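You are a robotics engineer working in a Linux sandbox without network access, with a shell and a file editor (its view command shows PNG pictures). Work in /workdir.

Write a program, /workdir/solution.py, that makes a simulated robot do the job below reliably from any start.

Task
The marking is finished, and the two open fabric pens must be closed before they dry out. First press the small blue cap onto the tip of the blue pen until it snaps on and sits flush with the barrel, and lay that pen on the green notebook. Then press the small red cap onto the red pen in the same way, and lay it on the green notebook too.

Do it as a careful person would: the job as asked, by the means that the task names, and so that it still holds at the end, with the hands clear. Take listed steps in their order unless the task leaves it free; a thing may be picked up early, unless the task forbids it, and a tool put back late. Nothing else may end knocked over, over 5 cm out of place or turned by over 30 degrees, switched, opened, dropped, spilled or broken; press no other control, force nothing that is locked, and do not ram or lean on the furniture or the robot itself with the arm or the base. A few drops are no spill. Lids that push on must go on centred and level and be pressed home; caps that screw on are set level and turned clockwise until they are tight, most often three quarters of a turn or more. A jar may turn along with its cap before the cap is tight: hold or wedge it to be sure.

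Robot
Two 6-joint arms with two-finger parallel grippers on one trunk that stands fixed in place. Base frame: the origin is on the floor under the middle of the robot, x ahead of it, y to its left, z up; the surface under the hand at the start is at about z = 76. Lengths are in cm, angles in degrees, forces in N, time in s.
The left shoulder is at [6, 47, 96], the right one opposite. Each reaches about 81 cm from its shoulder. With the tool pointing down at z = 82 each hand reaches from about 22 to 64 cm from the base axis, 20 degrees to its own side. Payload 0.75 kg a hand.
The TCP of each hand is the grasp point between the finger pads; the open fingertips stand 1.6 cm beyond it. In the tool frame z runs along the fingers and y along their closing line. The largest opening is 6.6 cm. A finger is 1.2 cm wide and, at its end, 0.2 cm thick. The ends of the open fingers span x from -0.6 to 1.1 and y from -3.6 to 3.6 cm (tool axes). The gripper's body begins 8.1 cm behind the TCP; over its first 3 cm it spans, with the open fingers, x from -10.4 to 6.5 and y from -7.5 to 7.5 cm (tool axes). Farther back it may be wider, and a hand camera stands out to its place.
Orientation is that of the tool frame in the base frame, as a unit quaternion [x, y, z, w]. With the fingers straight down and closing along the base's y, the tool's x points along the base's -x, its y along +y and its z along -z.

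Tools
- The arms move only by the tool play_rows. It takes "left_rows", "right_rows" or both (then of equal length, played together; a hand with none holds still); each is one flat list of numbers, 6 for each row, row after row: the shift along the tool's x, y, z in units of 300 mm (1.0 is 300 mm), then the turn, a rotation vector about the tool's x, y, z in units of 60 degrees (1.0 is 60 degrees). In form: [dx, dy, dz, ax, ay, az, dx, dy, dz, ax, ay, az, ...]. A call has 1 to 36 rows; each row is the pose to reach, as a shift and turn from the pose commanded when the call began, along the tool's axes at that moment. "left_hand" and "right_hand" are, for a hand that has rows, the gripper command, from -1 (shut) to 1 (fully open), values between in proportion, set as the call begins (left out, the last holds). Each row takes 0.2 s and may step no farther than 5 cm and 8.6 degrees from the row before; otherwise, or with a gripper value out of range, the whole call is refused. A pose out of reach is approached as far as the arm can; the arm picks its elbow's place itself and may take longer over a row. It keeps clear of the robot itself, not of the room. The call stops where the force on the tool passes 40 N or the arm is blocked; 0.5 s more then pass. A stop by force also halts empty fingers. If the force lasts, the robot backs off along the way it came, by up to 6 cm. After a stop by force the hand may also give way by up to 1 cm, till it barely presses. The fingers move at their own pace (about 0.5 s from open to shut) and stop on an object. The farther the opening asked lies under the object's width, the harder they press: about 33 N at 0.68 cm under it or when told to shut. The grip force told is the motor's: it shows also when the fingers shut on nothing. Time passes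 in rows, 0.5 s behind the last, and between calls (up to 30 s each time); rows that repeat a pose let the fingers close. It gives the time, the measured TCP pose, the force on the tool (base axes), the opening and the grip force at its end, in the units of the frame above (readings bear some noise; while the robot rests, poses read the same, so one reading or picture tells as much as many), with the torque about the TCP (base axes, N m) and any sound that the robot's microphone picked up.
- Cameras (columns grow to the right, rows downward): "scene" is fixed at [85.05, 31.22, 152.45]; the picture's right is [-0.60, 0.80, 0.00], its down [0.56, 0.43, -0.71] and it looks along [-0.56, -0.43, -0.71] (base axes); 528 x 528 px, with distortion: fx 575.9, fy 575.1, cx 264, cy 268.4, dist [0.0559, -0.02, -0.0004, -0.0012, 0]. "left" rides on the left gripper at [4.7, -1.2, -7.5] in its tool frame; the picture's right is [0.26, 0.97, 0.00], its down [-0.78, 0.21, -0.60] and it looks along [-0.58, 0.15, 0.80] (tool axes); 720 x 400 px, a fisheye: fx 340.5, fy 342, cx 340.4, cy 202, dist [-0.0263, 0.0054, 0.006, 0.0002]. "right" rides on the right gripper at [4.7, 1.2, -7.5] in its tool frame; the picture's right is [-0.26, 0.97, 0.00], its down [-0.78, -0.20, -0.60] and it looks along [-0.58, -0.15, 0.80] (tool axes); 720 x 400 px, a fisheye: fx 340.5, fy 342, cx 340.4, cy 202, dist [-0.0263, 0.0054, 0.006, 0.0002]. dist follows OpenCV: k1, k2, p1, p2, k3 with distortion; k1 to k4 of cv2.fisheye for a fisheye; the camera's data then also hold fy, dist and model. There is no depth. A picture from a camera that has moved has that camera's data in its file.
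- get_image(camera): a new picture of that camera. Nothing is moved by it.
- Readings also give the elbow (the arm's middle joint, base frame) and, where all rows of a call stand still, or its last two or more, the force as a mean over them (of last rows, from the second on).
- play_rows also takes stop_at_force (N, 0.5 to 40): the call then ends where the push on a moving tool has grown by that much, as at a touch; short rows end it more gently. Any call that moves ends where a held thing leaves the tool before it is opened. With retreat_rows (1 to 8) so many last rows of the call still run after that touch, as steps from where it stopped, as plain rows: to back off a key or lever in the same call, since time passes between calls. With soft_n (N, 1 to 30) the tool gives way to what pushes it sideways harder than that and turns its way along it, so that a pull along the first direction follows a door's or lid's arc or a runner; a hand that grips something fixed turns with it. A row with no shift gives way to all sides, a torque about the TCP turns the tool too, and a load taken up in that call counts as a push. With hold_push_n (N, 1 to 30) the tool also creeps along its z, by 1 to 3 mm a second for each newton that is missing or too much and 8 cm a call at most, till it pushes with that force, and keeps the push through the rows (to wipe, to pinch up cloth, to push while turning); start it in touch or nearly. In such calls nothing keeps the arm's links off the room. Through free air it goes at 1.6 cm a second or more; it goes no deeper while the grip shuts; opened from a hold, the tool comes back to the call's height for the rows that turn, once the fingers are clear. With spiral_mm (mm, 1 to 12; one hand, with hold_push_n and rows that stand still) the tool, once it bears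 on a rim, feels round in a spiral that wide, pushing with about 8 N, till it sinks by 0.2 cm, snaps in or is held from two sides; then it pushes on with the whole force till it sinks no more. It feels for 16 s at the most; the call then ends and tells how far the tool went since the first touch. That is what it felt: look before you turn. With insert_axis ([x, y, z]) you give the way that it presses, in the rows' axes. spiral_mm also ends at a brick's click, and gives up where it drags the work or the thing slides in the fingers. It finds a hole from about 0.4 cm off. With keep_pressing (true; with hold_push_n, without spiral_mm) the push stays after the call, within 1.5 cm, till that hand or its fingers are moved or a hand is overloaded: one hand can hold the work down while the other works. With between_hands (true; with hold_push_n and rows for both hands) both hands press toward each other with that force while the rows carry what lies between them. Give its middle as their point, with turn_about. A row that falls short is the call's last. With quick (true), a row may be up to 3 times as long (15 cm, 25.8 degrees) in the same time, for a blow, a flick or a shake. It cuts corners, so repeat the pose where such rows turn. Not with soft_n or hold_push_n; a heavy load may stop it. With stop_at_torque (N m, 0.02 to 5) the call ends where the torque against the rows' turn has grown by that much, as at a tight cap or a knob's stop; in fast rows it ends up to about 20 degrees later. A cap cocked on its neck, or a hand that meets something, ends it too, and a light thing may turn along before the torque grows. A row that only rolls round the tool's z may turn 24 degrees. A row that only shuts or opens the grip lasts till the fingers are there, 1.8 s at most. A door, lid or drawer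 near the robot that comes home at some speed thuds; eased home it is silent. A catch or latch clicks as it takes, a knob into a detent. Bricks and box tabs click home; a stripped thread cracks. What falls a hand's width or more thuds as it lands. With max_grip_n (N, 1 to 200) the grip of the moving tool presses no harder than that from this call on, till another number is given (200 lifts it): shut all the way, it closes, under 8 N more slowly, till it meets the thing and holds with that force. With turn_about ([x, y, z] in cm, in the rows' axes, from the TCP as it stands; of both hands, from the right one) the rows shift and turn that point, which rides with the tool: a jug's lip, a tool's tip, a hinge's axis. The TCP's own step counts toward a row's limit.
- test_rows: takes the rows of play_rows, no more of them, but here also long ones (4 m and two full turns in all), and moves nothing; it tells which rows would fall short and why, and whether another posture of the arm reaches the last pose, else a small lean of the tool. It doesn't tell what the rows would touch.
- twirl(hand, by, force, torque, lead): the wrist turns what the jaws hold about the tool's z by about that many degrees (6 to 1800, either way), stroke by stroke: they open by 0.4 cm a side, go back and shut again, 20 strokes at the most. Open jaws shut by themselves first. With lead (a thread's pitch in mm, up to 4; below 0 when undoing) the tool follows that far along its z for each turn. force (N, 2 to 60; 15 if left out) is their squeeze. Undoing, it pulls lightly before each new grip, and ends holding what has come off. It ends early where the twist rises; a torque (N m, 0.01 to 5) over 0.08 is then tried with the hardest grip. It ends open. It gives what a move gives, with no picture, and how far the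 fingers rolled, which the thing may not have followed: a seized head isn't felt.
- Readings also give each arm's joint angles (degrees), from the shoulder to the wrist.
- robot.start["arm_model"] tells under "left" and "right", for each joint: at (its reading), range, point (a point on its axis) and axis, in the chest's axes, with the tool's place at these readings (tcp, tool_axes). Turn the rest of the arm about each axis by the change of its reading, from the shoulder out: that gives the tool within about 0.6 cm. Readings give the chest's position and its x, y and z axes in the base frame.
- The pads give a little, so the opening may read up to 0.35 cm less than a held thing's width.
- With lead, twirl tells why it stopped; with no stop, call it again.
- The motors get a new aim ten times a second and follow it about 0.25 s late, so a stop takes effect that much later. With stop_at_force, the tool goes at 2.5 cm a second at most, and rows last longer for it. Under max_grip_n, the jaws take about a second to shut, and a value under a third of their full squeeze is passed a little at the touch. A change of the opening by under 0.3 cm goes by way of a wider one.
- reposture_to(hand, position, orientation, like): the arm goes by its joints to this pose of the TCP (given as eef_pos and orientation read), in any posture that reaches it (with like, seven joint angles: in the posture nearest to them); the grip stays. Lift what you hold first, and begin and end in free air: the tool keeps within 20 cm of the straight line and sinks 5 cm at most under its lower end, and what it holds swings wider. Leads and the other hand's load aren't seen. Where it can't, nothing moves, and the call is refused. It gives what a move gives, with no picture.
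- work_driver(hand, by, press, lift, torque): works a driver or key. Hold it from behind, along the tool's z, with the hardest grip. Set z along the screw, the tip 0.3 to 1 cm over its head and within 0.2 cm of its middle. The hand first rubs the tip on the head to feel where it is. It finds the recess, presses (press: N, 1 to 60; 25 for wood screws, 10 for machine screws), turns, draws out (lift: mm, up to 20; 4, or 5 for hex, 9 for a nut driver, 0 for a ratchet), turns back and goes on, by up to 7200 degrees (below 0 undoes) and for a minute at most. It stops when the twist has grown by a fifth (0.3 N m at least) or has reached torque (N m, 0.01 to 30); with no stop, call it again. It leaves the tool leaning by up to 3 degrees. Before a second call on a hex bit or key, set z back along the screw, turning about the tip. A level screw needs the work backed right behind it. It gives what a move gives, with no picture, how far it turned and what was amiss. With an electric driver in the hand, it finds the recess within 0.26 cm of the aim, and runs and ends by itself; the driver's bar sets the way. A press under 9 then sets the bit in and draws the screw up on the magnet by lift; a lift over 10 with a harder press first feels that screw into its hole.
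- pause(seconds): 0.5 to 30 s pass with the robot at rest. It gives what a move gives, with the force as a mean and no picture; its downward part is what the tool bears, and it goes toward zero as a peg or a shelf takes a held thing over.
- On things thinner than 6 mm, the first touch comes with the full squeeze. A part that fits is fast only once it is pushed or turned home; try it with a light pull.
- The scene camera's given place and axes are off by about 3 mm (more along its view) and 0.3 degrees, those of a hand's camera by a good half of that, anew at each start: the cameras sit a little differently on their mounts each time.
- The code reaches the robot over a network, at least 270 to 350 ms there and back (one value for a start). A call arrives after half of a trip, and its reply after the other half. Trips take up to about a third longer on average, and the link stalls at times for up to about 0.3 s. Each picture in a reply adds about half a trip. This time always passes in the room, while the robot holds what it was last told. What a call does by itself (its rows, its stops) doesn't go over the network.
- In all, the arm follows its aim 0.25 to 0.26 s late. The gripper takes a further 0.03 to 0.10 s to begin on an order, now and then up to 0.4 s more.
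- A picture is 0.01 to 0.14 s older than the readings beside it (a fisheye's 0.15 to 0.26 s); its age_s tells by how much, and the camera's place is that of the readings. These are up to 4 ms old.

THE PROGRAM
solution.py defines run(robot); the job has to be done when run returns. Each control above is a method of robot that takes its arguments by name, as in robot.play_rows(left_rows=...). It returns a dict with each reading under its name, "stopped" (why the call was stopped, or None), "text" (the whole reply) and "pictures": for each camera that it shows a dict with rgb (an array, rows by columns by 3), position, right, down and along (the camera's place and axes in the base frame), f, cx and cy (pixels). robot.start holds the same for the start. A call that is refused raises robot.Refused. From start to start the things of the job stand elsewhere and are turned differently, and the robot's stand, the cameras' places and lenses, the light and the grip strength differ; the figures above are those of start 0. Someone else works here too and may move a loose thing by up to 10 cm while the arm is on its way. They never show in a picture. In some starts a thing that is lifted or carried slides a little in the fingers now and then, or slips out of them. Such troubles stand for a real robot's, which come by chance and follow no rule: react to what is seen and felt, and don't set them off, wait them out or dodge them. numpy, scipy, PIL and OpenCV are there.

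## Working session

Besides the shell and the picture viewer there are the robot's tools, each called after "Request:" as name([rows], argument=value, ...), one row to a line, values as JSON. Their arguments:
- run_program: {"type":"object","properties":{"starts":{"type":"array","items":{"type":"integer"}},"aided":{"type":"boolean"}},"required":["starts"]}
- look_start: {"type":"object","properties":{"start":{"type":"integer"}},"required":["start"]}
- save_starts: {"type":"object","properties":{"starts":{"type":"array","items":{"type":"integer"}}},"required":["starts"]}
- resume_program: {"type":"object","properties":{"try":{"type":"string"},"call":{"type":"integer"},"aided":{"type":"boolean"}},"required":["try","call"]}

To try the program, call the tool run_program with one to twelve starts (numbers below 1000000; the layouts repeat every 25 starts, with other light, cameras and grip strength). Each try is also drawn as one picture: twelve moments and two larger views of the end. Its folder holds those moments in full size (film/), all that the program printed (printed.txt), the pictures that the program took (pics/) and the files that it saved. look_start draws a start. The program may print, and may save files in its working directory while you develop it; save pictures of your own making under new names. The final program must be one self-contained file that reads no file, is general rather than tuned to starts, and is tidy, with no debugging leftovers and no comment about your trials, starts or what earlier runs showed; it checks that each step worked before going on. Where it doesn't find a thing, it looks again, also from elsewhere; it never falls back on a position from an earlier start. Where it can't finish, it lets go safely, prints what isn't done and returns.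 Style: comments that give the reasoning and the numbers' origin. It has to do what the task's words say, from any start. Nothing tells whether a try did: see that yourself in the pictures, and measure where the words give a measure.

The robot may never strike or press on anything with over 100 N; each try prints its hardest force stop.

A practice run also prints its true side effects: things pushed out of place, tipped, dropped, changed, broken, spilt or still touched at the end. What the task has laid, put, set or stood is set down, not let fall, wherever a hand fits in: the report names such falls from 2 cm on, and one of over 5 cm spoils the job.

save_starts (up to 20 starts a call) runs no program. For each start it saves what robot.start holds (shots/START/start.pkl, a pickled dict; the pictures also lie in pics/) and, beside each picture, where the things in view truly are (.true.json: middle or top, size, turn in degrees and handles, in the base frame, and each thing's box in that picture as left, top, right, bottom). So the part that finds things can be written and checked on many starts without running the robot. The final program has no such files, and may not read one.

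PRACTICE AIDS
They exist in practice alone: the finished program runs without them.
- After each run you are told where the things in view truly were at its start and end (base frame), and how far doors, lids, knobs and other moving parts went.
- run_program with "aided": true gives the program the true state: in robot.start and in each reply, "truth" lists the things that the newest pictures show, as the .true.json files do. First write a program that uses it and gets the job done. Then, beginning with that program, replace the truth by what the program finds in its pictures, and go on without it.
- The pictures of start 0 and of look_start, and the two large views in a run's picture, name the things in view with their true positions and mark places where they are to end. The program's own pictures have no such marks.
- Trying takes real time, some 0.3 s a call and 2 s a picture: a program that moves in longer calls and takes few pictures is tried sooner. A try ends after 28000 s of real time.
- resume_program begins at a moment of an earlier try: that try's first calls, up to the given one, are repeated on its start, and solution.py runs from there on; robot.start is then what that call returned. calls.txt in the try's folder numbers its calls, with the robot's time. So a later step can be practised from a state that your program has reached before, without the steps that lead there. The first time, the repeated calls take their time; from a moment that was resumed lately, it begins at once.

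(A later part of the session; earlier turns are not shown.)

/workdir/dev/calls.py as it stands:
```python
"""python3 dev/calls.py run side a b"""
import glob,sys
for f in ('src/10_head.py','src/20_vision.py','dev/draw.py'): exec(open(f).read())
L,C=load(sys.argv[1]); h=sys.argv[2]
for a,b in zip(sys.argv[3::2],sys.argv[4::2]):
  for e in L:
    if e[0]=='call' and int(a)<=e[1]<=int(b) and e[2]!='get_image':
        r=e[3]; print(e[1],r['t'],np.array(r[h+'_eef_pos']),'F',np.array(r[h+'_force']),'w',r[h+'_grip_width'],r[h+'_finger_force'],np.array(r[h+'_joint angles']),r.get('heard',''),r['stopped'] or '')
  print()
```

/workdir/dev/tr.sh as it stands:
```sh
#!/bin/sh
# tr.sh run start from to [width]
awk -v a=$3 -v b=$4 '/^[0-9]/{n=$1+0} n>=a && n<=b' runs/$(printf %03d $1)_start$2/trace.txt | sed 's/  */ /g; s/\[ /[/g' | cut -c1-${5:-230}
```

Request:
run_program(starts=[34,35,36,37,38,39], aided=true)

```text
start 34: the program ran to its end; ended at 1040 s after 627 calls; force stops 0; side effects: blue pen/cap tipped; blue pen/cap on the floor; picture: runs/020_start34/film.png
truly, at the start (base frame, cm): blue fabric pen middle [41.3, 13.7, 76.5], turned -3.0 degrees; notebook middle [48.0, -17.6, 76.7], turned -95.0 degrees; red fabric pen middle [33.3, 13.7, 76.5], turned -3.0 degrees; pen cap middle [31.0, -7.0, 77.7], turned -90.0 degrees; pen cap middle [37.0, -7.0, 77.7], turned -90.0 degrees; pattern weight middle [59.0, 23.5, 77.5], turned -90.0 degrees; pattern weight middle [66.5, 23.7, 77.5], turned -70.0 degrees
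truly, at the end (base frame, cm): blue fabric pen middle [40.0, 20.2, 76.5], turned 167.0 degrees; notebook middle [48.0, -17.6, 76.7], turned -95.0 degrees; red fabric pen middle [33.3, 13.7, 76.5], turned -3.0 degrees; pen cap middle [31.0, -7.0, 77.7], turned -90.0 degrees; pattern weight middle [59.0, 23.5, 77.5], turned -90.0 degrees; pattern weight middle [66.5, 23.7, 77.5], turned -70.0 degrees
truly, parts that move: spray button slides from 0 (shut) to 5 (open) mm: -0 at the start, -0 to -0 on the way, -0 at the end; steam slider slides from 0 (shut) to 10 (open) mm: -0 at the start, -0 to -0 on the way, -0 at the end; fill flap turns from 0 (shut) to 120 (open) degrees: -0 at the start, -0 to -0 on the way, -0 at the end; heat dial turns from 0 (shut) to 270 (open) degrees: 0 at the start, 0 to 0 on the way, 0 at the end; steam shot button slides from 0 (shut) to 5 (open) mm: -0 at the start, -0 to -0 on the way, -0 at the end; self clean button slides from 0 (shut) to 2 (open) mm: -0 at the start, -0 to -0 on the way, -0 at the end
34 Trying again: the right hand has lost what it held.
50 Trying again: the right hand has lost what it held.
51    !! 51 ['heard: thud, thud, thud, thud', 'stopped in row 1 (right hand): the held thing left the tool; the commanded pose is now the measured one']
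129 Trying again: the blue cap is not where it was seen.
212 Trying again: the blue cap is not where it was seen.
252 Trying again: the blue cap is not where it was seen.
337 Trying again: the blue cap is not where it was seen.
399 Trying again: the blue cap is not where it was seen.
480 Trying again: the blue cap is not where it was seen.
525 Trying again: the blue cap is not where it was seen.
607 Giving up: the blue cap is not where it was seen. Not done: cap the blue pen; lay the blue pen on the notebook; cap the red pen; lay the red pen on the notebook; see that the blue pen still lies there.

start 35: the program ran to its end; ended at 674 s after 360 calls; force stops 0; side effects: blue pen/cap tipped; blue pen/cap is still touched; picture: runs/020_start35/film.png
truly, at the start (base frame, cm): blue fabric pen middle [46.3, 8.7, 76.5], turned -3.0 degrees; notebook middle [55.6, -20.6, 76.7], turned 98.0 degrees; red fabric pen middle [38.3, 8.7, 76.5], turned -3.0 degrees; pen cap middle [36.0, -12.0, 77.7], turned -90.0 degrees; pen cap middle [42.0, -12.0, 77.7], turned -90.0 degrees; pattern weight middle [64.0, 18.5, 77.5], turned -90.0 degrees; pocket welt piece middle [72.0, -17.0, 76.1], its own corners [[63.0, -12.0, 76.0], [63.0, -22.0, 76.0], [81.0, -22.0, 76.1], [81.0, -12.0, 76.0]], 100% lying open; pattern weight middle [71.5, 18.7, 77.5], turned -70.0 degrees
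truly, at the end (base frame, cm): blue fabric pen middle [43.5, 10.5, 76.5], turned -180.0 degrees; notebook middle [55.6, -20.6, 76.7], turned 98.0 degrees; red fabric pen middle [38.3, 8.7, 76.5], turned -3.0 degrees; pen cap middle [29.6, -28.5, 96.5], turned 127.0 degrees; pen cap middle [36.0, -12.0, 77.7], turned -90.0 degrees; pattern weight middle [64.0, 18.5, 77.5], turned -90.0 degrees
at the shoulder); short by 0.9 cm and 3.0 degrees)']
320    !! 320 ['right hand out of reach, approached as far as the arm can: row 3 (row 3: joint 4, 6 at its end (1 is at the shoulder); short by 2.8 cm and 2.0 degrees)']
322    !! 322 ['right hand out of reach, approached as far as the arm can: row 16 (row 16: joint 4, 6 at its end (1 is at the shoulder); short by 0.8 cm and 5.0 degrees)']
322 Trying again: the right arm cannot get there.
325    !! 325 ['right hand out of reach, approached as far as the arm can: row 11 (row 11: joint 4, 6 at its end (1 is at the shoulder); short by 1.2 cm and 2.0 degrees)']
330    !! 330 ['right hand out of reach, approached as far as the arm can: row 2 (row 2: joint 4, 6 at its end (1 is at the shoulder); short by 3.1 cm and 1.0 degrees)']
332    !! 332 ['right hand out of reach, approached as far as the arm can: row 11 (row 11: joint 4, 6 at its end (1 is at the shoulder); short by 0.8 cm and 3.0 degrees)']
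333    !! 333 ['right hand out of reach, approached as far as the arm can: row 3 (row 3: joint 4, 6 at its end (1 is at the shoulder); short by 1.6 cm and 6.0 degrees)']
334    !! 334 ['right hand out of reach, approached as far as the arm can: row 2 (row 2: joint 4, 6 at its end (1 is at the shoulder); short by 1.6 cm and 7.0 degrees)']
334 Giving up: the right arm cannot get there. Not done: cap the blue pen; lay the blue pen on the notebook; cap the red pen; lay the red pen on the notebook; see that the blue pen still lies there.
336    !! 336 ['right hand out of reach, approached as far as the arm can: row 7 (row 7: joint 4 at its end (1 is at the shoulder); short by 1.5 cm and 7.0 degrees)']
337    !! 337 ['right hand out of reach, approached as far as the arm can: row 4 (row 4: joint 4 at its end (1 is at the shoulder); short by 1.7 cm and 8.0 degrees)']
338    !! 338 ['right hand out of reach, approached as far as the arm can: row 3 (row 3: joint 4 at its end (1 is at the shoulder); short by 1.7 cm and 8.0 degrees)']
358    !! 358 ['right hand out of reach, approached as far as the arm can: row 7 (row 7: joint 4 at its end (1 is at the shoulder); short by 1.8 cm and 8.0 degrees)']
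359    !! 359 ['right hand out of reach, approached as far as the arm can: row 4 (row 4: joint 4 at its end (1 is at the shoulder); short by 0.8 cm and 4.0 degrees)']
360    !! 360 ['right hand out of reach, approached as far as the arm can: row 2 (row 2: joint 4 at its end (1 is at the shoulder); short by 0.7 cm and 4.0 degrees)']

start 36: the program ran to its end; ended at 521 s after 291 calls; force stops 0; side effects: blue pen/cap tipped; blue pen/cap is still touched; picture: runs/020_start36/film.png
truly, at the start (base frame, cm): blue fabric pen middle [46.3, 18.7, 76.5], turned -3.0 degrees; notebook middle [43.8, -18.8, 76.6], turned 21.0 degrees; red fabric pen middle [38.3, 18.7, 76.5], turned -3.0 degrees; pen cap middle [36.0, -2.0, 77.7], turned -90.0 degrees; pen cap middle [42.0, -2.0, 77.7], turned -90.0 degrees; pattern weight middle [64.0, 28.5, 77.5], turned -90.0 degrees; pattern weight middle [71.5, 28.7, 77.5], turned -70.0 degrees
truly, at the end (base frame, cm): blue fabric pen middle [45.8, 18.8, 76.5], turned -179.0 degrees; notebook middle [43.8, -18.8, 76.6], turned 21.0 degrees; red fabric pen middle [38.3, 18.7, 76.5], turned -3.0 degrees; pen cap middle [32.1, -27.8, 96.5], turned -2.0 degrees; pen cap middle [36.0, -2.0, 77.7], turned -90.0 degrees; pattern weight middle [64.0, 28.5, 77.5], turned -90.0 degrees
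: row 11 (row 11: the arm can't take that pose from this posture; short by 1.8 cm and 5.0 degrees)"]
119 Trying again: the nib has not gone into the cap.
159    !! 159 ["right hand out of reach, approached as far as the arm can: row 5 (row 5: the arm can't take that pose from this posture; short by 0.8 cm and 0.0 degrees)"]
161 Trying again: the right arm cannot get there.
168    !! 168 ["right hand out of reach, approached as far as the arm can: row 3 (row 3: the arm can't take that pose from this posture; short by 0.8 cm and 0.0 degrees)"]
170 Trying again: the right arm cannot get there.
259    !! 259 ['right hand out of reach, approached as far as the arm can: row 5 (row 5: joint 4, 6 at its end (1 is at the shoulder); short by 0.4 cm and 3.0 degrees)']
261    !! 261 ['right hand out of reach, approached as far as the arm can: row 3 (row 3: joint 4, 6 at its end (1 is at the shoulder); short by 0.8 cm and 2.0 degrees)']
262    !! 262 ['right hand out of reach, approached as far as the arm can: row 9 (row 9: joint 4, 6 at its end (1 is at the shoulder); short by 2.6 cm and 8.0 degrees)']
263    !! 263 ['right hand out of reach, approached as far as the arm can: row 2 (row 2: joint 4, 6 at its end (1 is at the shoulder); short by 0.8 cm and 4.0 degrees)']
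263 Giving up: row 1 steps farther than a row can; nothing moved. Not done: cap the blue pen; lay the blue pen on the notebook; cap the red pen; lay the red pen on the notebook; see that the blue pen still lies there.
265    !! 265 ['right hand out of reach, approached as far as the arm can: row 7 (row 7: joint 4 at its end (1 is at the shoulder); short by 1.4 cm and 7.0 degrees)']
266    !! 266 ['right hand out of reach, approached as far as the arm can: row 5 (row 5: joint 4 at its end (1 is at the shoulder); short by 0.8 cm and 4.0 degrees)']
267    !! 267 ['right hand out of reach, approached as far as the arm can: row 4 (row 4: joint 4 at its end (1 is at the shoulder); short by 0.8 cm and 4.0 degrees)']
288    !! 288 ['right hand out of reach, approached as far as the arm can: row 10 (row 10: joint 4 at its end (1 is at the shoulder); short by 1.4 cm and 8.0 degrees)']
289    !! 289 ['right hand out of reach, approached as far as the arm can: row 4 (row 4: joint 4 at its end (1 is at the shoulder); short by 0.6 cm and 4.0 degrees)']
290    !! 290 ['right hand out of reach, approached as far as the arm can: row 2 (row 2: joint 4 at its end (1 is at the shoulder); short by 0.5 cm and 4.0 degrees)']

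start 37: the program ran to its end; ended at 560 s after 316 calls; force stops 0; side effects: none; picture: runs/020_start37/film.png
truly, at the start (base frame, cm): blue fabric pen middle [41.3, 8.7, 76.5], turned -3.0 degrees; notebook middle [50.1, -18.0, 76.6], turned 0.0 degrees; red fabric pen middle [33.3, 8.7, 76.5], turned -3.0 degrees; pen cap middle [37.0, -12.0, 77.7], turned -90.0 degrees; pen cap middle [31.0, -12.0, 77.7], turned -90.0 degrees; pattern weight middle [59.0, 18.5, 77.5], turned -90.0 degrees; pocket welt piece middle [67.0, -17.0, 76.1], its own corners [[58.0, -12.0, 76.0], [58.0, -22.0, 76.0], [76.0, -22.0, 76.1], [76.0, -12.0, 76.0]], 100% lying open; pattern weight middle [66.5, 18.7, 77.5], turned -70.0 degrees
truly, at the end (base frame, cm): blue fabric pen middle [51.6, -19.2, 77.9], turned 14.0 degrees; notebook middle [50.1, -18.0, 76.6], turned 0.0 degrees; red fabric pen middle [48.1, -19.1, 77.9], turned 15.0 degrees; pen cap middle [46.5, -13.5, 77.9], turned -165.0 degrees; pen cap middle [50.1, -13.6, 77.9], turned 15.0 degrees; pattern weight middle [59.0, 18.5, 77.5], turned -90.0 degrees; pattern weight middle [66.5, 18.7, 77.5], turned -70.0 degrees; pocket welt piece middle [67.0, -17.0, 76.1], its own corners [[58.0, -12.0, 76.0], [58.0, -22.0, 76.0], [76.0, -22.0, 76.1], [76.0, -12.0, 76.0]], 100% lying open
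29 Trying again: the right hand has lost what it held.
154 Trying again: the right hand has lost what it held.
199 Trying again: the nib has not gone into the cap.
314 Both pens are capped and lie on the notebook.

start 38: the program ran to its end; ended at 657 s after 381 calls; force stops 0; side effects: none; picture: runs/020_start38/film.png
truly, at the start (base frame, cm): blue fabric pen middle [41.3, 3.7, 76.5], turned -3.0 degrees; notebook middle [48.5, -19.1, 76.6], turned 4.0 degrees; red fabric pen middle [33.3, 3.7, 76.5], turned -3.0 degrees; pen cap middle [37.0, -17.0, 77.7], turned -90.0 degrees; pen cap middle [31.0, -17.0, 77.7], turned -90.0 degrees; pocket welt piece middle [67.0, -22.0, 76.1], its own corners [[58.0, -17.0, 76.0], [58.0, -27.0, 76.0], [76.0, -27.0, 76.1], [76.0, -17.0, 76.0]], 100% lying open; pattern weight middle [59.0, 13.5, 77.5], turned -90.0 degrees; pattern weight middle [66.5, 13.7, 77.5], turned -70.0 degrees
truly, at the end (base frame, cm): blue fabric pen middle [50.9, -19.5, 77.9], turned 20.0 degrees; notebook middle [48.5, -19.1, 76.6], turned 4.0 degrees; red fabric pen middle [46.8, -19.8, 77.9], turned 20.0 degrees; pen cap middle [44.8, -14.4, 77.9], turned 20.0 degrees; pen cap middle [49.0, -14.1, 77.9], turned 18.0 degrees; pattern weight middle [59.0, 13.5, 77.5], turned -90.0 degrees; pocket welt piece middle [67.0, -22.0, 76.1], its own corners [[58.0, -17.0, 76.0], [58.0, -27.0, 76.0], [76.0, -27.0, 76.1], [76.0, -17.0, 76.0]], 100% lying open
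5 Trying again: the blue pen is not before the left hand.
40 Trying again: the right hand has lost what it held.
83 Trying again: the nib has not gone into the cap.
221 Trying again: the right hand has lost what it held.
267 Trying again: the nib has not gone into the cap.
379 Both pens are capped and lie on the notebook.

start 39: the program ran to its end; ended at 397 s after 243 calls; force stops 0; side effects: blue pen/cap tipped; picture: runs/020_start39/film.png
truly, at the start (base frame, cm): blue fabric pen middle [41.3, 13.7, 76.5], turned -3.0 degrees; notebook middle [50.1, -14.4, 76.7], turned 94.0 degrees; red fabric pen middle [33.3, 13.7, 76.5], turned -3.0 degrees; pen cap middle [31.0, -7.0, 77.7], turned -90.0 degrees; pen cap middle [37.0, -7.0, 77.7], turned -90.0 degrees; pattern weight middle [59.0, 23.5, 77.5], turned -90.0 degrees
truly, at the end (base frame, cm): blue fabric pen middle [40.5, 16.1, 76.5], turned 5.0 degrees; notebook middle [50.1, -15.4, 76.7], turned 96.0 degrees; red fabric pen middle [33.3, 13.7, 76.5], turned -3.0 degrees; pen cap middle [31.0, -7.0, 77.7], turned -90.0 degrees; pattern weight middle [59.0, 23.5, 77.5], turned -90.0 degrees; pen cap middle [49.4, -5.2, 76.6], turned -82.0 degrees; pattern weight middle [66.5, 23.7, 77.5], turned -70.0 degrees
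31 Trying again: the right hand has lost what it held.
45 Trying again: the right hand missed the cap.
56 Trying again: the blue cap is not where it was seen.
65 Trying again: the blue cap is not where it was seen.
109 Trying again: the blue cap is not where it was seen.
118 Trying again: the blue cap is not where it was seen.
163 Trying again: the blue cap is not where it was seen.
172 Trying again: the blue cap is not where it was seen.
215 Trying again: the blue cap is not where it was seen.
224 Giving up: the blue cap is not where it was seen. Not done: cap the blue pen; lay the blue pen on the notebook; cap the red pen; lay the red pen on the notebook; see that the blue pen still lies there.
```

```bash
cd /workdir; dev/tr.sh 20 34 30 52 210; echo; dev/tr.sh 20 39 28 66 210; python3 dev/calls.py 020_34 right 40 51
```

```text
30 58s grip right cap[37.13 -6.81 77.47][-0.05 -0. 1. ] -> None held cap[0.62 0. 1.34][-0.31 0. -0.95] w1.16
Trying again: the right hand has lost what it held.
 TRUE [('blue fa', [34.4, 23.1, 84.1], 26.0, 88), ('pen cap', [52.1, -3.7, 76.6], 41.0, 90)]
35 67s resting_rods view35 blue cap [36.93 -7.44 76.49] 65 -> [cap[52.06 -4.01 76.59][0.68 -0.74 -0. ], cap[34.61 19.05 76.53][0.77 -0.64 0.01]] 
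36 67s held_match view36 pen[2.01 0. 0.86][-1. 0. -0.02] -> [pen[2.09 0.11 0.97][-1. 0. -0.02] a1.00 f0.95 c30.4, False] gain 0.5
 TRUE [('blue fa', [34.4, 23.1, 84.1], 25.0, 88), ('pen cap', [84.5, -18.5, 76.6], -8.0, 89)]
38 71s resting_rods view38 blue cap [52.06 -4.01 76.59] 14 -> [cap[52.35 -3.84 76.44][-0.71 0.7 0. ]] 
39 74s settle right P[52.16 -4.11 79.78]z[0.25 0.25 -0.93]x[-0.71 0.7 0. ] -> None at [52.04 -4.06 79.85] lead [0.01 -0.15 -0.63]
 TRUE [('blue fa', [34.5, 23.1, 84.1], 24.0, 88)]
40 74s sight right cap[52.35 -3.84 76.44][0.71 -0.7 -0. ] 0.60 0.30 -> [cap[51.98 -3.7 76.61][0.71 -0.7 0.01], True, [47.52 -1.91 87.34]] a1.00 f0.92
41 77s settle right P[51.79 -3.97 79.45]z[0.25 0.25 -0.93]x[-0.71 0.7 0. ] -> None at [51.82 -3.98 79.38] lead [-0.02 -0.14 -0.56]
46 83s lower right -> True at [51.85 -3.98 77.99] lead [-0.02 -0.14 -0.56]
47 85s grip right cap[51.98 -3.7 76.61][0.71 -0.7 0.01] -> None held cap[0.09 0. 1.39][-1. 0. -0.] w1.1
Trying again: the right hand has lost what it held.
 !! 51 ['heard: thud, thud, thud, thud', 'stopped in row 1 (right hand): the held thing left the tool; the commanded pose is now the measured one']
 TRUE [('blue fa', [31.0, 27.2, 85.1], 27.0, 88)]
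52 94s resting_rods view52 blue cap [36.93 -7.44 76.49] 65 -> [cap[29.94 23.59 76.58][0.85 -0.53 0. ]] 
 TRUE [('blue fa', [28.0, 30.7, 96.2], 36.0, 89)]

32 54s resting_rods view32 blue cap [37.38 -6.52 77.65] 65 -> [cap[49.77 -4.68 76.51][0.99 0.13 0.01]] 
33 54s held_match view33 pen[2.09 0. 0.77][-1. 0. -0.02] -> [pen[2.21 0.16 0.83][-1. 0. -0.01] a1.00 f0.97 c72.7, False] gain 0.8
 TRUE [('blue fa', [35.3, 21.8, 83.6], -24.0, 85), ('pen cap', [84.5, -18.5, 76.6], -8.0, 89)]
36 63s resting_rods view36 blue cap [49.77 -4.68 76.51] 14 -> [cap[49.68 -5.29 76.9 ][-0.99 -0.17 0.02]] 
37 66s settle right P[49.4 -5.34 80.37]z[0.34 0.06 -0.94]x[-0.93 -0.16 -0.34] -> None at [49.56 -4.97 80.65] lead [-0.03 -0.4 -0.8 ]
 TRUE [('blue fa', [35.3, 21.9, 83.6], -24.0, 85)]
38 66s sight right cap[49.68 -5.29 76.9 ][0.99 0.17 -0.02] 0.60 0.30 -> [cap[49.17 -5.34 77.1 ][0.98 0.18 0.02], True, [42.48 -5.04 86.14]] a1.00 f0.89
39 69s settle right P[48.9 -5.39 80.06]z[0.34 0.06 -0.94]x[-0.92 -0.17 -0.34] -> None at [48.88 -5.49 79.96] lead [-0.01 -0.31 -0.71]
43 74s lower right -> True at [48.93 -5.25 79.15] lead [-0.01 -0.31 -0.71]
45 78s grip right cap[49.17 -5.34 77.1 ][0.98 0.18 0.02] RAISED Setback('the right hand missed the cap')
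Trying again: the right hand missed the cap.
 TRUE [('blue fa', [35.4, 21.9, 83.7], -26.0, 84), ('noteboo', [50.3, -14.8, 76.7], 94.0, 0)]
46 78s held_match view46 pen[2.09 0. 0.77][-1. 0. -0.02] -> [pen[2.18 0.01 0.86][-1. 0. -0.01] a1.00 f0.94 c41.7, False] gain 0.7
 TRUE [('noteboo', [50.1, -15.4, 76.7], 96.0, 0)]
49 82s resting_rods view49 blue cap [49.68 -5.29 76.9 ] 14 -> [cap[48.57 -5.47 77.85][0. 0.05 1. ]] 
 TRUE [('blue fa', [35.4, 21.9, 83.8], -27.0, 84)]
52 86s resting_rods view52 blue cap [48.57 -5.47 77.85] 14 -> [cap[49.3 -5.35 76.64][-0.98 -0.19 0.01]] 
54 89s resting_rods view54 blue cap [49.3 -5.35 76.64] 14 -> [cap[48.55 -5.58 78.19][0.05 0.06 1. ]] 
 TRUE [('blue fa', [35.4, 21.9, 83.8], -28.0, 84)]
56 92s resting_rods view56 blue cap [48.55 -5.58 78.19] 14 -> [cap[49.25 -5.4 76.67][-0.98 -0.19 0.01]] 
Trying again: the blue cap is not where it was seen.
57 92s held_match view57 pen[2.09 0. 0.77][-1. 0. -0.02] -> [pen[2.25 0.04 0.89][-1. 0. -0.01] a1.00 f0.95 c19.3, False] gain 1.2
 TRUE [('blue fa', [35.4, 21.9, 83.9], -28.0, 84)]
59 96s resting_rods view59 blue cap [49.25 -5.4 76.67] 14 -> [cap[48.59 -5.58 78.14][0.05 0.06 1. ]] 
61 99s resting_rods view61 blue cap [48.59 -5.58 78.14] 14 -> [cap[49.25 -5.4 76.67][-0.98 -0.2 0.01]] 
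 TRUE [('blue fa', [35.4, 21.9, 83.9], -29.0, 84)]
63 102s resting_rods view63 blue cap [49.25 -5.4 76.67] 14 -> [cap[48.63 -5.6 78.13][0.04 0.06 1. ]] 
65 105s resting_rods view65 blue cap [48.63 -5.6 78.13] 14 -> [cap[49.25 -5.39 76.67][-0.98 -0.19 0.01]] 
Trying again: the blue cap is not where it was seen.
41 77.0 [51.82 -3.98 79.38] F [-6.2 -6.2  5. ] w 2.99 0.0 [43.  53.7  0.  57.8  1.  47.3 87.2]  
42 78.0 [51.87 -3.95 78.63] F [-3.4 -2.8  4.6] w 2.99 0.0 [42.9 54.4  0.  57.8  1.  46.4 87.2]  
43 79.5 [51.78 -4.03 78.15] F [-12.9 -10.4   5.8] w 2.99 0.1 [42.9 54.9  0.  57.8  1.  46.3 87.2]  
44 80.9 [51.85 -3.97 78.01] F [-2.4 -2.2  4.8] w 2.99 0.0 [42.9 55.1  0.  57.8  1.1 45.8 87.2]  
45 82.3 [51.87 -3.96 78.  ] F [-10.5  -7.1   8.6] w 3.02 0.2 [42.9 55.1  0.  57.8  1.1 45.8 87.2]  
46 83.3 [51.85 -3.98 77.99] F [-9.  -7.3  2.7] w 2.99 0.1 [42.9 55.1  0.  57.7  1.1 45.9 87.2]  
47 85.2 [51.84 -3.97 77.99] F [-5.2 -3.4  3.6] w 1.1 27.9 [42.9 55.1  0.  57.7  1.3 46.  86.9]  
48 87.0 [51.28 -4.47 83.11] F [-1.2 -0.9 -8.8] w 1.13 27.5 [42.9 50.7  0.  55.4  1.2 55.5 87.1]  
49 88.3 [51.3  -4.46 83.22] F [-1.2 -0.8 -8.2] w 1.13 28.1 [42.9 50.7  0.  55.3  1.2 55.6 87.1]  
50 92.8 [ 36.59  -0.89 108.29] F [10.  15.1 -2.8] w 0.0 21.7 [ 56.4   7.9   0.  114.4  -0.3 -30.6   0.5]  
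51 93.9 [ 36.55  -0.95 108.52] F [-1.8 -1.9  2. ] w 0.0 22.1 [ 56.4   7.6   0.  114.4  -0.3 -30.5   0.4] thud, thud, thud, thud stopped in row 1 (right hand): the held thing left the tool; the commanded pose is now the measured one
```

```bash
cd /workdir && grep -H "Trying again\|Giving up" runs/0{09,10,11,13,16,18,19}_*/printed.txt | sed 's/runs.//; s/.printed.txt//; s/Trying again//' | awk -F: '{k=$1; if(k!=p){printf "\n%s ", k; n=0}; p=k; if(n++<4) printf "|%s%s", $2,$3}' | cut -c1-260; echo; ls -d runs/0{09,10,11,13,16,18,19}_* | wc -l
```

```text
010_start2 |34  pen and cap could not be made out together.|44  pen and cap could not be made out together.|54  pen and cap could not be made out together.|64  pen and cap could not be made out together.
010_start3 |54  the cap did not snap on.|84  the cap did not snap on.|100  pen and cap could not be made out together.|139  the cap did not snap on.
010_start4 |120  the left hand has lost what it held.|210  the red pen does not lie on the notebook.
010_start5 |43  pen and cap could not be made out together.|53  pen and cap could not be made out together.|63  pen and cap could not be made out together.|73  pen and cap could not be made out together.
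010_start6 |6  the blue pen is not before the left hand.|121  the red cap is not where it was seen.
010_start7 |6  the blue pen is not before the left hand.
011_start10 |46  the nib has met the cap's rim.|63  the nib has met the cap's rim.|84  the nib has met the cap's rim.|104  the nib has met the cap's rim.
011_start5 |6  the blue pen is not before the right hand.|12  the right hand cannot reach the pen.|14  the right hand cannot reach the pen.|16  the right hand cannot reach the pen.
011_start8 |67  the blue capped is not before the right hand.|74  the blue capped is not before the right hand.|81  the blue capped is not before the right hand.|88  the blue capped is not before the right hand.
011_start9 |87  the right arm stopped
013_start10 |29  the right hand missed the cap.|33  the blue cap is not where it was seen.|92 Giving up the blue cap is nowhere in sight. Not done
013_start14 |72  the cap did not snap on.|149  the pen does not show below the cap.
013_start16 |162  the cap has not stayed on the pen.|221 Giving up the red cap is nowhere in sight. Not done
013_start5 |6  the blue pen is not before the right hand.|21  the right hand missed the pen.|36  the right hand has lost what it held.|51  the right hand has lost what it held.
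016_start14 |96  the red pen is not before the left hand.
016_start19 |100  the red pen is not before the left hand.|107  the red pen does not lie as it did.
016_start20 |8  the blue pen does not lie as it did.|11  the blue pen is not where it was seen.
016_start22 |5  the blue pen is not before the left hand.|8  the blue pen is not where it was seen.|39  the left hand missed the pen.|53  the left hand missed the pen.
016_start23 |5  the blue pen is not before the left hand.
016_start24 |32  stopped in row 7 (right hand)|48  the right hand missed the pen.|60  stopped in row 7 (right hand)|74  the right hand missed the pen.
018_start22 |105  the red pen is not before the left hand.|140  the pen does not show below the cap.|151  the pen does not show below the cap.|220  the pen does not show below the cap.
018_start24 |5  the blue pen is not before the left hand.|8  the blue pen is not where it was seen.
018_start26 |139  the right hand has lost what it held.|228  the pen keeps sliding in the fingers.|298  the pen keeps sliding in the fingers.|354  the red cap is not where it was seen.
018_start28 |5  the blue pen is not before the left hand.
019_start26 |107  the red pen is not before the left hand.

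52
```

```bash
cd /workdir && grep -v "TRUE\|held_match" runs/020_start35/trace.txt | sed 's/  */ /g' | awk '$1>25 && $1<140 || /Trying/ || ($1=="!!" && $2<140)' | cut -c1-200 | head -70
```

```text
Trying again: the right hand has lost what it held.
28 47s resting_rods view28 blue cap [ 41.74 -12.28 77.64] 65 -> [cap[40.63 -3.18 76.5 ][-0.07 1. 0. ], cap[39.52 14.42 76.51][ 0.12 -0.99 0. ]] 
32 55s resting_rods view32 blue cap [40.63 -3.18 76.5 ] 14 -> [cap[41.32 -3.77 76.69][ 0.13 -0.99 0. ]] 
33 58s settle right P[41.32 -3.8 80.12]z[-0.01 0.09 -1. ]x[ 0.13 -0.99 -0.09] -> None at [41.5 -3.72 80.23] lead [-0.15 -0.24 -0.66]
34 58s sight right cap[41.32 -3.77 76.69][-0.13 0.99 -0. ] 0.60 0.30 -> [cap[41.57 -3.8 76.79][-0.14 0.99 0.01], True, [40.93 -9.21 87.33]] a1.00 f0.95
35 61s settle right P[41.58 -3.83 79.71]z[-0.01 0.09 -1. ]x[ 0.14 -0.99 -0.09] -> None at [41.56 -3.91 79.69] lead [-0.13 -0.16 -0.64]
44 74s lower right -> True at [41.66 -3.89 77.47] lead [-0.13 -0.16 -0.64]
45 76s grip right cap[41.57 -3.8 76.79][-0.14 0.99 0.01] -> None held cap[-0.03 0. 0.67][-1. 0. 0.08] w1.18
53 93s settle right P[ 32.33 -6.99 102.51]z[0.55 0.83 0.09]x[ 0.05 0.07 -1. ] -> None at [ 32.09 -7.05 102.51] lead [ 0.11 -0.1 -0.65]
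55 93s paired_match 2.40 -> [ 1.07 1.12 -0.02 -0.01 0.09 0. ] a0.00 f0.00 a0.98 f0.98 OFF [-5.26 -7.23 0.66] gap -2.31 ang [ -4.88 -15.28 -0.72]
56 100s settle right P[ 37.75 1.55 105.85]z[ 0.56 0.81 -0.17]x[-0.03 -0.19 -0.98] -> None at [ 37.72 1.5 106.07] lead [ 0.14 -0.05 -0.86]
58 100s paired_match 1.00 -> [ 1.9 1.45 -0.11 -0.02 0.12 0. ] a0.00 f0.00 a0.94 f0.99 OFF [-0.66 0.01 -0.02] gap 1.56 ang [ 6.16 6.9 -1.54]
59 106s settle right P[ 38.6 1.87 105.95]z[0.56 0.83 0. ]x[ 0.09 -0.06 -0.99] -> None at [ 38.64 1.89 105.87] lead [ 0.1 -0.07 -0.78]
61 106s paired_match 1.00 -> [2.33 1.82 0.57 0.07 0.12 0. ] a0.00 f0.00 a0.77 f1.00 OFF [ 0.09 0.17 -0.03] gap 0.54 ang [-3.69 -1.48 0.2 ]
62 111s settle right P[ 39.06 2.5 106.89]z[ 0.56 0.83 -0.04]x[ 0.04 -0.08 -1. ] -> None at [ 39.09 2.55 106.93] lead [ 0.07 -0.12 -0.82]
64 111s paired_match 1.00 -> [3.11 2.39 0.44 0.03 0.15 0. ] a0.00 f0.00 a0.94 f0.89 OFF [-0.35 0.1 -0.02] gap 2.05 ang [-0.08 -1.69 0.28]
65 116s settle right P[ 39.81 2.99 106.41]z[ 0.57 0.82 -0.06]x[ 0.05 -0.11 -0.99] -> None at [ 39.84 2.91 106.35] lead [ 0.05 -0.03 -0.76]
67 116s paired_match 1.00 -> [ 0.92 0.6 0.32 -0.03 0.08 0. ] a0.00 f0.00 a0.99 f0.98 OFF [ 2.57 2.4 -0.12] gap 1.64 ang [ 3.83 6.79 -1.04]
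68 121s settle right P[ 37.56 0.89 106.26]z[0.55 0.83 0.09]x[ 0.13 0.02 -0.99] -> None at [ 37.49 0.96 106.32] lead [ 0.12 -0.1 -0.82]
70 121s paired_match 1.00 -> [-0.02 -0.56 -0.09 -0.05 0. 0. ] a0.98 f0.42 a1.00 f0.97 OFF [1.47 1.98 0.03] gap 1.94 ang [-2.58 -0.3 -0.22]
71 127s settle right P[ 36.14 -1.03 105.58]z[0.56 0.83 0.07]x[ 0.09 0.02 -1. ] -> None at [ 36.22 -1.01 105.59] lead [ 0.03 -0.12 -0.83]
73 127s paired_match 0.40 -> [-0.08 -0.46 -0.27 -0.06 0.01 0. ] a0.99 f0.53 a1.00 f0.99 OFF [ 0.09 -0.06 0.01] gap 1.48 ang [ 1.83 2.8 -0.04]
80 137s press left right [-0.07 0.03 1. ] 1.48 -> False 
Trying again: the nib has not gone into the cap.
86 154s settle right P[41.24 -3.75 79.76]z[ 0.08 -0.02 -1. ]x[-0.96 0.26 -0.08] -> None at [41.31 -3.61 79.68] lead [-0.04 -0.26 -0.75]
94 165s lower right -> True at [41.41 -3.6 77.44] lead [-0.04 -0.26 -0.75]
100 172s set_down right P[41.24 -3.75 77.26]z[ 0.08 -0.02 -1. ]x[-0.96 0.26 -0.08] -> None 
104 180s resting_rods view104 blue cap [41.49 -3.61 76.78] 14 -> [cap[41.62 -4.49 76.72][ 0.96 -0.27 -0. ]] 
105 183s settle right P[41.49 -4.45 80.08]z[ 0.08 -0.02 -1. ]x[ 0.96 -0.27 0.09] -> None at [41.33 -4.67 79.62] lead [ 0.13 -0.04 -0.28]
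106 183s sight right cap[41.62 -4.49 76.72][-0.96 0.27 0. ] 0.60 0.30 -> [cap[41.71 -4.32 76.87][-0.96 0.27 0.01], True, [44.94 -6.85 87.63]] a1.00 f0.97
108 189s settle right P[41.58 -4.29 79.73]z[ 0.08 -0.02 -1. ]x[ 0.96 -0.27 0.09] -> None at [41.54 -4.15 79.71] lead [ 0.01 -0.25 -0.53]
117 201s lower right -> True at [41.68 -4.11 77.41] lead [ 0.01 -0.25 -0.53]
118 203s grip right cap[41.71 -4.32 76.87][-0.96 0.27 0.01] -> None held cap[0.01 0. 0.48][-0.99 0. -0.11] w1.18
126 222s settle right P[ 32.34 -6.88 102.67]z[ 0.54 0.83 -0.1 ]x[-0.06 -0.08 -0.99] -> None at [ 32.29 -7.05 102.84] lead [ 0.06 -0.07 -0.7 ]
128 222s paired_match 2.40 -> [1.52 1.73 0.09 0.04 0.11 0. ] a0.00 f0.00 a0.97 f0.95 OFF [-5.43 -7.88 1.22] gap -3.00 ang [ -6.71 -16.02 -0.27]
129 228s settle right P[ 38.38 2.52 106.23]z[ 0.53 0.76 -0.38]x[-0.16 -0.35 -0.92] -> None at [ 38.38 2.54 106.41] lead [ 0.06 -0.09 -0.88]
131 228s paired_match 1.00 -> [ 3.95 1.89 -0.69 0.1 0.21 0. ] a0.00 f0.00 a0.98 f0.73 OFF [-2.24 0.05 0.15] gap 2.48 ang [-0.08 -1.37 0.32]
132 235s settle right P[ 40.93 2.9 105.31]z[ 0.55 0.74 -0.39]x[-0.16 -0.36 -0.92] -> None at [ 40.72 2.82 105.31] lead [ 0.27 -0.01 -0.88]
134 235s paired_match 1.00 -> [ 3.11 2.9 -0.83 0.04 0.2 0. ] a0.00 f0.00 a0.94 f0.91 OFF [ 1.11 -0.46 0.09] gap 1.34 ang [ 4.37 2.64 -0.94]
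136 244s settle right P[ 39.87 3.81 105.36]z[ 0.56 0.77 -0.3 ]x[-0.08 -0.32 -0.95] -> None at [ 39.9 3.9 105.29] lead [ 0.24 -0.1 -0.82]
138 244s paired_match 1.00 -> [2.57 1.65 0.45 0.08 0.18 0. ] a0.00 f0.00 a0.80 f1.00 OFF [ 1.01 2.32 -0.52] gap 0.03 ang [-3.52 1.29 -0.15]
 !! 139 ['right hand out of reach, approached as far as the arm can: row 6 (row 6: joint 4 at its end (1 is at the shoulder); short by 0.4 cm and 1.0 degrees)']
Trying again: the right arm cannot get there.
Trying again: the right arm cannot get there.
Trying again: the right arm cannot get there.
Trying again: the right arm cannot get there.
Trying again: the right arm cannot get there.
Trying again: the right arm cannot get there.
Trying again: the right arm cannot get there.
```

```bash
cd /workdir && for s in 36 37 38; do echo == $s; grep "paired\|Trying\|grip right cap\| press \|!!" runs/020_start$s/trace.txt | sed 's/  */ /g; s/paired_match/pm/; s/ out of reach, approached as far as the arm can//' | cut -c1-170 | head -42; done
```

```text
== 36
25 42s grip right cap[41.67 -0.71 77.68][-0.01 -0.03 1. ] -> None held cap[0.48 0. 1.31][-0.32 0. -0.95] w1.18
 !! 27 ['right hand: row 15 (row 15: joint 2 at its end (1 is at the shoulder); short by 0.0 cm and 3.0 degrees)']
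Trying again: the right hand has lost what it held.
 !! 33 ['right hand: row 1 (row 1: joint 2 at its end (1 is at the shoulder); short by 0.2 cm and 5.0 degrees)']
 !! 34 ['right hand: row 1 (row 1: joint 2 at its end (1 is at the shoulder); short by 0.2 cm and 5.0 degrees)']
 !! 35 ['right hand: row 1 (row 1: joint 2 at its end (1 is at the shoulder); short by 0.2 cm and 5.0 degrees)']
Trying again: the right arm cannot get there.
 !! 37 ['right hand: row 1 (row 1: joint 2 at its end (1 is at the shoulder); short by 0.3 cm and 5.0 degrees)']
 !! 38 ['right hand: row 1 (row 1: joint 2 at its end (1 is at the shoulder); short by 0.3 cm and 5.0 degrees)']
 !! 39 ['right hand: row 1 (row 1: joint 2 at its end (1 is at the shoulder); short by 0.2 cm and 5.0 degrees)']
Trying again: the right arm cannot get there.
90 150s grip right cap[37.79 5.48 76.57][-0.49 0.87 0.06] -> None held cap[0.3 0. 1.4][-0.93 0. 0.37] w1.18
98 166s pm 2.40 -> [-1.83 0.71 1.45 -0.01 -0.11 0.01] a0.97 f0.41 a0.99 f0.98 OFF [-2.7 -7.34 -0.26] gap -3.11 ang [-0.11 8.58 -0.58]
103 177s pm 0.40 -> [-1.54 0.54 1.1 0.01 -0.12 0.02] a0.99 f0.63 a1.00 f0.99 OFF [-0.25 0.08 -0.02] gap 1.55 ang [ 1.76 -0.31 0.13]
106 181s pm 0.40 -> [-1.72 0.44 0.8 0.02 -0.08 0.01] a1.00 f0.73 a1.00 f1.00 OFF [ 0.12 0.17 -0. ] gap 1.53 ang [-0.87 -0.84 -0.03]
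110 188s pm 0.40 -> [-1.68 0.42 0.78 0.03 -0.08 0.01] a0.99 f0.53 a0.99 f1.00 OFF [-0.01 -0.04 0. ] gap 1.05 ang [0.77 0.68 0. ]
116 197s press left right [-0.06 0.05 1. ] 1.05 -> False 
 !! 118 ["right hand: row 11 (row 11: the arm can't take that pose from this posture; short by 1.8 cm and 5.0 degrees)"]
Trying again: the nib has not gone into the cap.
152 260s grip right cap[38.14 5.83 76.9 ][-0.69 -0.72 -0. ] -> None held cap[-0.29 0. 1.09][-0.9 0. -0.43] w1.18
 !! 159 ["right hand: row 5 (row 5: the arm can't take that pose from this posture; short by 0.8 cm and 0.0 degrees)"]
Trying again: the right arm cannot get there.
 !! 168 ["right hand: row 3 (row 3: the arm can't take that pose from this posture; short by 0.8 cm and 0.0 degrees)"]
Trying again: the right arm cannot get there.
244 430s grip right cap[38.19 5.5 76.92][-0.7 -0.71 -0. ] -> None held cap[-0.19 0. 1.08][-0.9 0. -0.44] w1.18
253 448s pm 2.40 -> [-1.73 1.34 -0.52 0.11 -0.07 0.02] a0.93 f0.21 a0.99 f0.79 OFF [-2.68 -8.37 0.6 ] gap -1.87 ang [-4.15 5.17 -0.68]
258 460s pm 0.40 -> [-0.82 0.82 -1.43 -0.08 -0.03 -0. ] a0.40 f0.09 a0.97 f0.72 OFF [-0.81 0.49 -0.17] gap 2.09 ang [11.15 -2.13 0.81]
 !! 259 ['right hand: row 5 (row 5: joint 4, 6 at its end (1 is at the shoulder); short by 0.4 cm and 3.0 degrees)']
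 !! 261 ['right hand: row 3 (row 3: joint 4, 6 at its end (1 is at the shoulder); short by 0.8 cm and 2.0 degrees)']
 !! 262 ['right hand: row 9 (row 9: joint 4, 6 at its end (1 is at the shoulder); short by 2.6 cm and 8.0 degrees)']
 !! 263 ['right hand: row 2 (row 2: joint 4, 6 at its end (1 is at the shoulder); short by 0.8 cm and 4.0 degrees)']
 !! 265 ['right hand: row 7 (row 7: joint 4 at its end (1 is at the shoulder); short by 1.4 cm and 7.0 degrees)']
 !! 266 ['right hand: row 5 (row 5: joint 4 at its end (1 is at the shoulder); short by 0.8 cm and 4.0 degrees)']
 !! 267 ['right hand: row 4 (row 4: joint 4 at its end (1 is at the shoulder); short by 0.8 cm and 4.0 degrees)']
 !! 288 ['right hand: row 10 (row 10: joint 4 at its end (1 is at the shoulder); short by 1.4 cm and 8.0 degrees)']
 !! 289 ['right hand: row 4 (row 4: joint 4 at its end (1 is at the shoulder); short by 0.6 cm and 4.0 degrees)']
 !! 290 ['right hand: row 2 (row 2: joint 4 at its end (1 is at the shoulder); short by 0.5 cm and 4.0 degrees)']
== 37
25 44s grip right cap[ 37.12 -12.46 77.63][-0.04 -0.03 1. ] -> None held cap[0.71 0. 1.39][-0.31 0. -0.95] w1.16
Trying again: the right hand has lost what it held.
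48 87s grip right cap[31.37 -3.72 76.69][-0.51 0.86 0.01] -> None held cap[-0.07 0. 0.9 ][-1. 0. -0.01] w1.16
56 103s pm 2.40 -> [ 3.68 2.65 -0.3 0.07 -0.09 -0. ] a0.94 f0.76 a0.98 f0.93 OFF [-7.86 -9.53 -0. ] gap -0.98 ang [-2.66 -5.35 -0.29]
59 110s pm 0.40 -> [ 2.92 2.22 -0.28 0.02 -0.06 -0. ] a0.99 f0.34 a1.00 f1.00 OFF [0.49 0.71 0.01] gap 0.68 ang [ 2.27 3.6 -0.13]
62 115s pm 0.40 -> [ 2.76 2.19 -0.36 0.05 -0.05 -0. ] a0.99 f0.36 a1.00 f0.99 OFF [-0.04 0.03 0. ] gap 1.37 ang [-1.58 0.37 -0.01]
 !! 75 ['heard: snap']
77 136s press left right [0.01 0.01 1. ] 1.37 -> True 
98 173s grip right capped[40.03 2.02 95.73][0.31 0.33 0.89] -> None held capped[-1.45 0. 1.19][-0.94 0. 0.34] w0.76
150 264s grip right cap[ 31.27 -12.4 77.41][-0.02 -0.03 1. ] -> None held cap[0.71 0. 1.51][-0.32 0. -0.95] w1.16
Trying again: the right hand has lost what it held.
171 303s grip right cap[ 30.26 -12.33 76.53][ 0.96 -0.29 0. ] -> None held cap[0.11 0. 1.12][-1. 0. 0.01] w1.16
180 320s pm 2.40 -> [ 3.91 3.15 -0.44 -0.01 -0.21 0. ] a0.92 f0.82 a0.97 f0.97 OFF [ -7.88 -10.06 -1.89] gap 1.02 ang [2.43 4.39 0.52]
183 327s pm 0.40 -> [ 3.12 2.64 0.11 -0.05 -0.17 0. ] a0.94 f0.41 a0.99 f0.99 OFF [0.44 0.66 0.11] gap 0.13 ang [1.76 0.72 0.22]
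186 332s pm 0.40 -> [ 2.94 2.64 -0.22 0.01 -0.12 -0. ] a0.99 f0.54 a0.99 f0.97 OFF [0.09 0.2 0.02] gap 1.45 ang [-6.62 -4.67 -1.07]
190 340s pm 0.40 -> [ 2.84 2.55 -0.33 0.04 -0.09 -0. ] a0.99 f0.60 a1.00 f0.97 OFF [0.03 0.11 0. ] gap 1.32 ang [-1.46 -0.04 -0. ]
197 350s press left right [ 0.01 -0.05 1. ] 1.32 -> False 
Trying again: the nib has not gone into the cap.
232 416s grip right cap[ 30.46 -13.17 76.45][ 0.96 -0.27 0.01] -> None held cap[0.08 0. 1.19][-1. 0. 0.] w1.16
241 434s pm 2.40 -> [ 3.93 3.12 -0.44 0.03 -0.19 0. ] a0.98 f0.83 a0.93 f0.97 OFF [ -7.87 -10.12 -1.3 ] gap 0.35 ang [0.25 2.95 0.22]
244 440s pm 0.40 -> [ 3.1 2.66 -0.08 -0.01 -0.13 0. ] a0.97 f0.32 a1.00 f1.00 OFF [0.52 0.58 0.07] gap 0.37 ang [ 1.58 -0.01 0.07]
247 446s pm 0.40 -> [ 2.9 2.57 -0.28 0.03 -0.08 -0. ] a0.99 f0.42 a1.00 f0.98 OFF [0.11 0.23 0.01] gap 1.36 ang [-5.1 -4.02 -0.51]
250 451s pm 0.40 -> [ 2.81 2.55 -0.45 0.04 -0.05 -0. ] a0.98 f0.39 a1.00 f0.99 OFF [-0.06 -0.05 0. ] gap 1.36 ang [ 0.25 0.49 -0. ]
 !! 263 ['heard: snap']
265 473s press left right [ 0.01 -0. 1. ] 1.36 -> True 
286 510s grip right capped[39.91 2.38 95.83][0.32 0.3 0.9 ] -> None held capped[-1.28 0. 1.11][-0.94 0. 0.34] w0.76
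== 38
Trying again: the blue pen is not before the left hand.
36 62s grip right cap[ 36.84 -16.37 77.91][-0.03 -0.03 1. ] -> None held cap[0.36 0. 1.29][-0.31 0. -0.95] w1.15
Trying again: the right hand has lost what it held.
56 94s grip right cap[ 32.36 -22.51 76.89][ 0.03 -1. 0.01] -> None held cap[0.03 0. 0.82][-1. 0. -0.01] w1.18
66 114s pm 2.40 -> [0.02 0.83 0.27 0.06 0.07 0. ] a0.88 f0.10 a0.95 f0.79 OFF [-4.21 -6.89 1. ] gap -3.16 ang [ -6.62 -15.71 -0.31]
69 120s pm 1.00 -> [ 0.02 0.25 0.22 0.07 -0.06 0. ] a0.99 f0.48 a0.99 f0.95 OFF [-0.07 1.01 -0.03] gap 1.76 ang [ 5.99 16.31 -3.23]
72 126s pm 0.40 -> [-0.18 0.22 0.32 0.03 -0.08 0. ] a0.98 f0.34 a1.00 f0.99 OFF [0.43 0. 0.02] gap 1.01 ang [ 1.45 -0.05 0.04]
75 131s pm 0.40 -> [-0.21 0.22 0.25 0.03 -0.08 0. ] a0.99 f0.49 a1.00 f0.99 OFF [0.03 0.08 0. ] gap 1.28 ang [-1.32 -0.67 -0.06]
81 139s press left right [-0.04 0.01 1. ] 1.28 -> False 
Trying again: the nib has not gone into the cap.
117 201s grip right cap[ 32.61 -22.04 76.87][ 0. -1. 0.01] -> None held cap[0.15 0. 0.83][-1. 0. -0.02] w1.18
127 221s pm 2.40 -> [-0.06 0.62 0.31 0.04 0.04 0. ] a0.88 f0.10 a0.98 f0.84 OFF [-4.38 -6.88 0.71] gap -2.85 ang [-3.35 -9.88 0.09]
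130 228s pm 1.00 -> [-0.27 0.1 0.15 0.06 -0.04 0. ] a0.99 f0.47 a0.98 f0.97 OFF [ 0.44 0.99 -0.05] gap 1.62 ang [ 2.61 8.54 -1.11]
133 233s pm 0.40 -> [-0.35 0.07 0.15 0.05 -0.05 0. ] a0.99 f0.42 a0.99 f0.98 OFF [0.12 0.03 0. ] gap 1.23 ang [ 0.21 1.16 -0.05]
 !! 145 ['heard: snap']
147 252s press left right [-0.01 0.03 1. ] 1.23 -> True 
166 285s grip right capped[36.31 -0.06 96.56][0.22 0.24 0.95] -> None held capped[-1.32 0. 1.16][-0.94 0. 0.34] w0.89
217 370s grip right cap[ 30.86 -16.29 77.67][-0.01 -0.02 1. ] -> None held cap[0.67 0. 1.39][-0.33 0. -0.94] w1.18
Trying again: the right hand has lost what it held.
239 412s grip right cap[ 35.71 -24.43 76.92][ 0.44 -0.9 0.01] -> None held cap[0.11 0. 0.78][-1. 0. -0.01] w1.18
250 435s pm 2.40 -> [-0.27 0.65 0.76 -0. -0. -0. ] a0.93 f0.19 a0.98 f0.81 OFF [-4.23 -7.06 0.13] gap -2.78 ang [-4.37 -9.36 -0.73]
253 441s pm 1.00 -> [-0.23 0.18 0.33 0.05 -0.09 0. ] a0.98 f0.67 a0.99 f0.99 OFF [0.25 0.76 0.02] gap 1.96 ang [ 3.21 10.08 -0.76]
256 447s pm 0.40 -> [-0.37 0.1 0.21 0.04 -0.1 0. ] a0.98 f0.65 a1.00 f0.97 OFF [0.24 0.25 0.01] gap 1.32 ang [-1.51 -0.23 -0.04]
259 452s pm 0.40 -> [-0.42 0.12 0.3 0.03 -0.11 0. ] a0.97 f0.62 a1.00 f0.96 OFF [-0.02 -0.03 -0. ] gap 1.17 ang [-0.13 1.04 0.04]
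265 460s press left right [-0.02 -0.05 1. ] 1.17 -> False 
Trying again: the nib has not gone into the cap.
299 521s grip right cap[ 35.53 -24.14 76.86][ 0.5 -0.87 0.01] -> None held cap[0.09 0. 0.83][-1. 0. -0.01] w1.18
309 540s pm 2.40 -> [-0.37 0.82 0.73 -0.05 0.02 -0. ] a0.94 f0.24 a0.98 f0.83 OFF [-4.32 -7.28 0.06] gap -2.48 ang [-0.24 -7.54 -0.13]
312 547s pm 0.40 -> [-0.22 0.41 0.09 0.01 -0.06 0. ] a0.99 f0.49 a0.99 f0.98 OFF [-0.16 0.35 -0.01] gap 1.72 ang [ 0.48 7.53 -0.51]
316 554s pm 0.40 -> [-0.34 0.24 0.11 0.03 -0.08 0. ] a0.99 f0.49 a1.00 f0.98 OFF [0.11 0.07 0. ] gap 1.12 ang [-0.74 0.33 -0.03]
 !! 328 ['heard: snap']
330 574s press left right [-0.03 0. 1. ] 1.12 -> True 
349 607s grip right capped[36.21 -0.16 96.13][0.24 0.25 0.94] -> None held capped[-1.25 0. 1.12][-0.94 0. 0.34] w0.91
```

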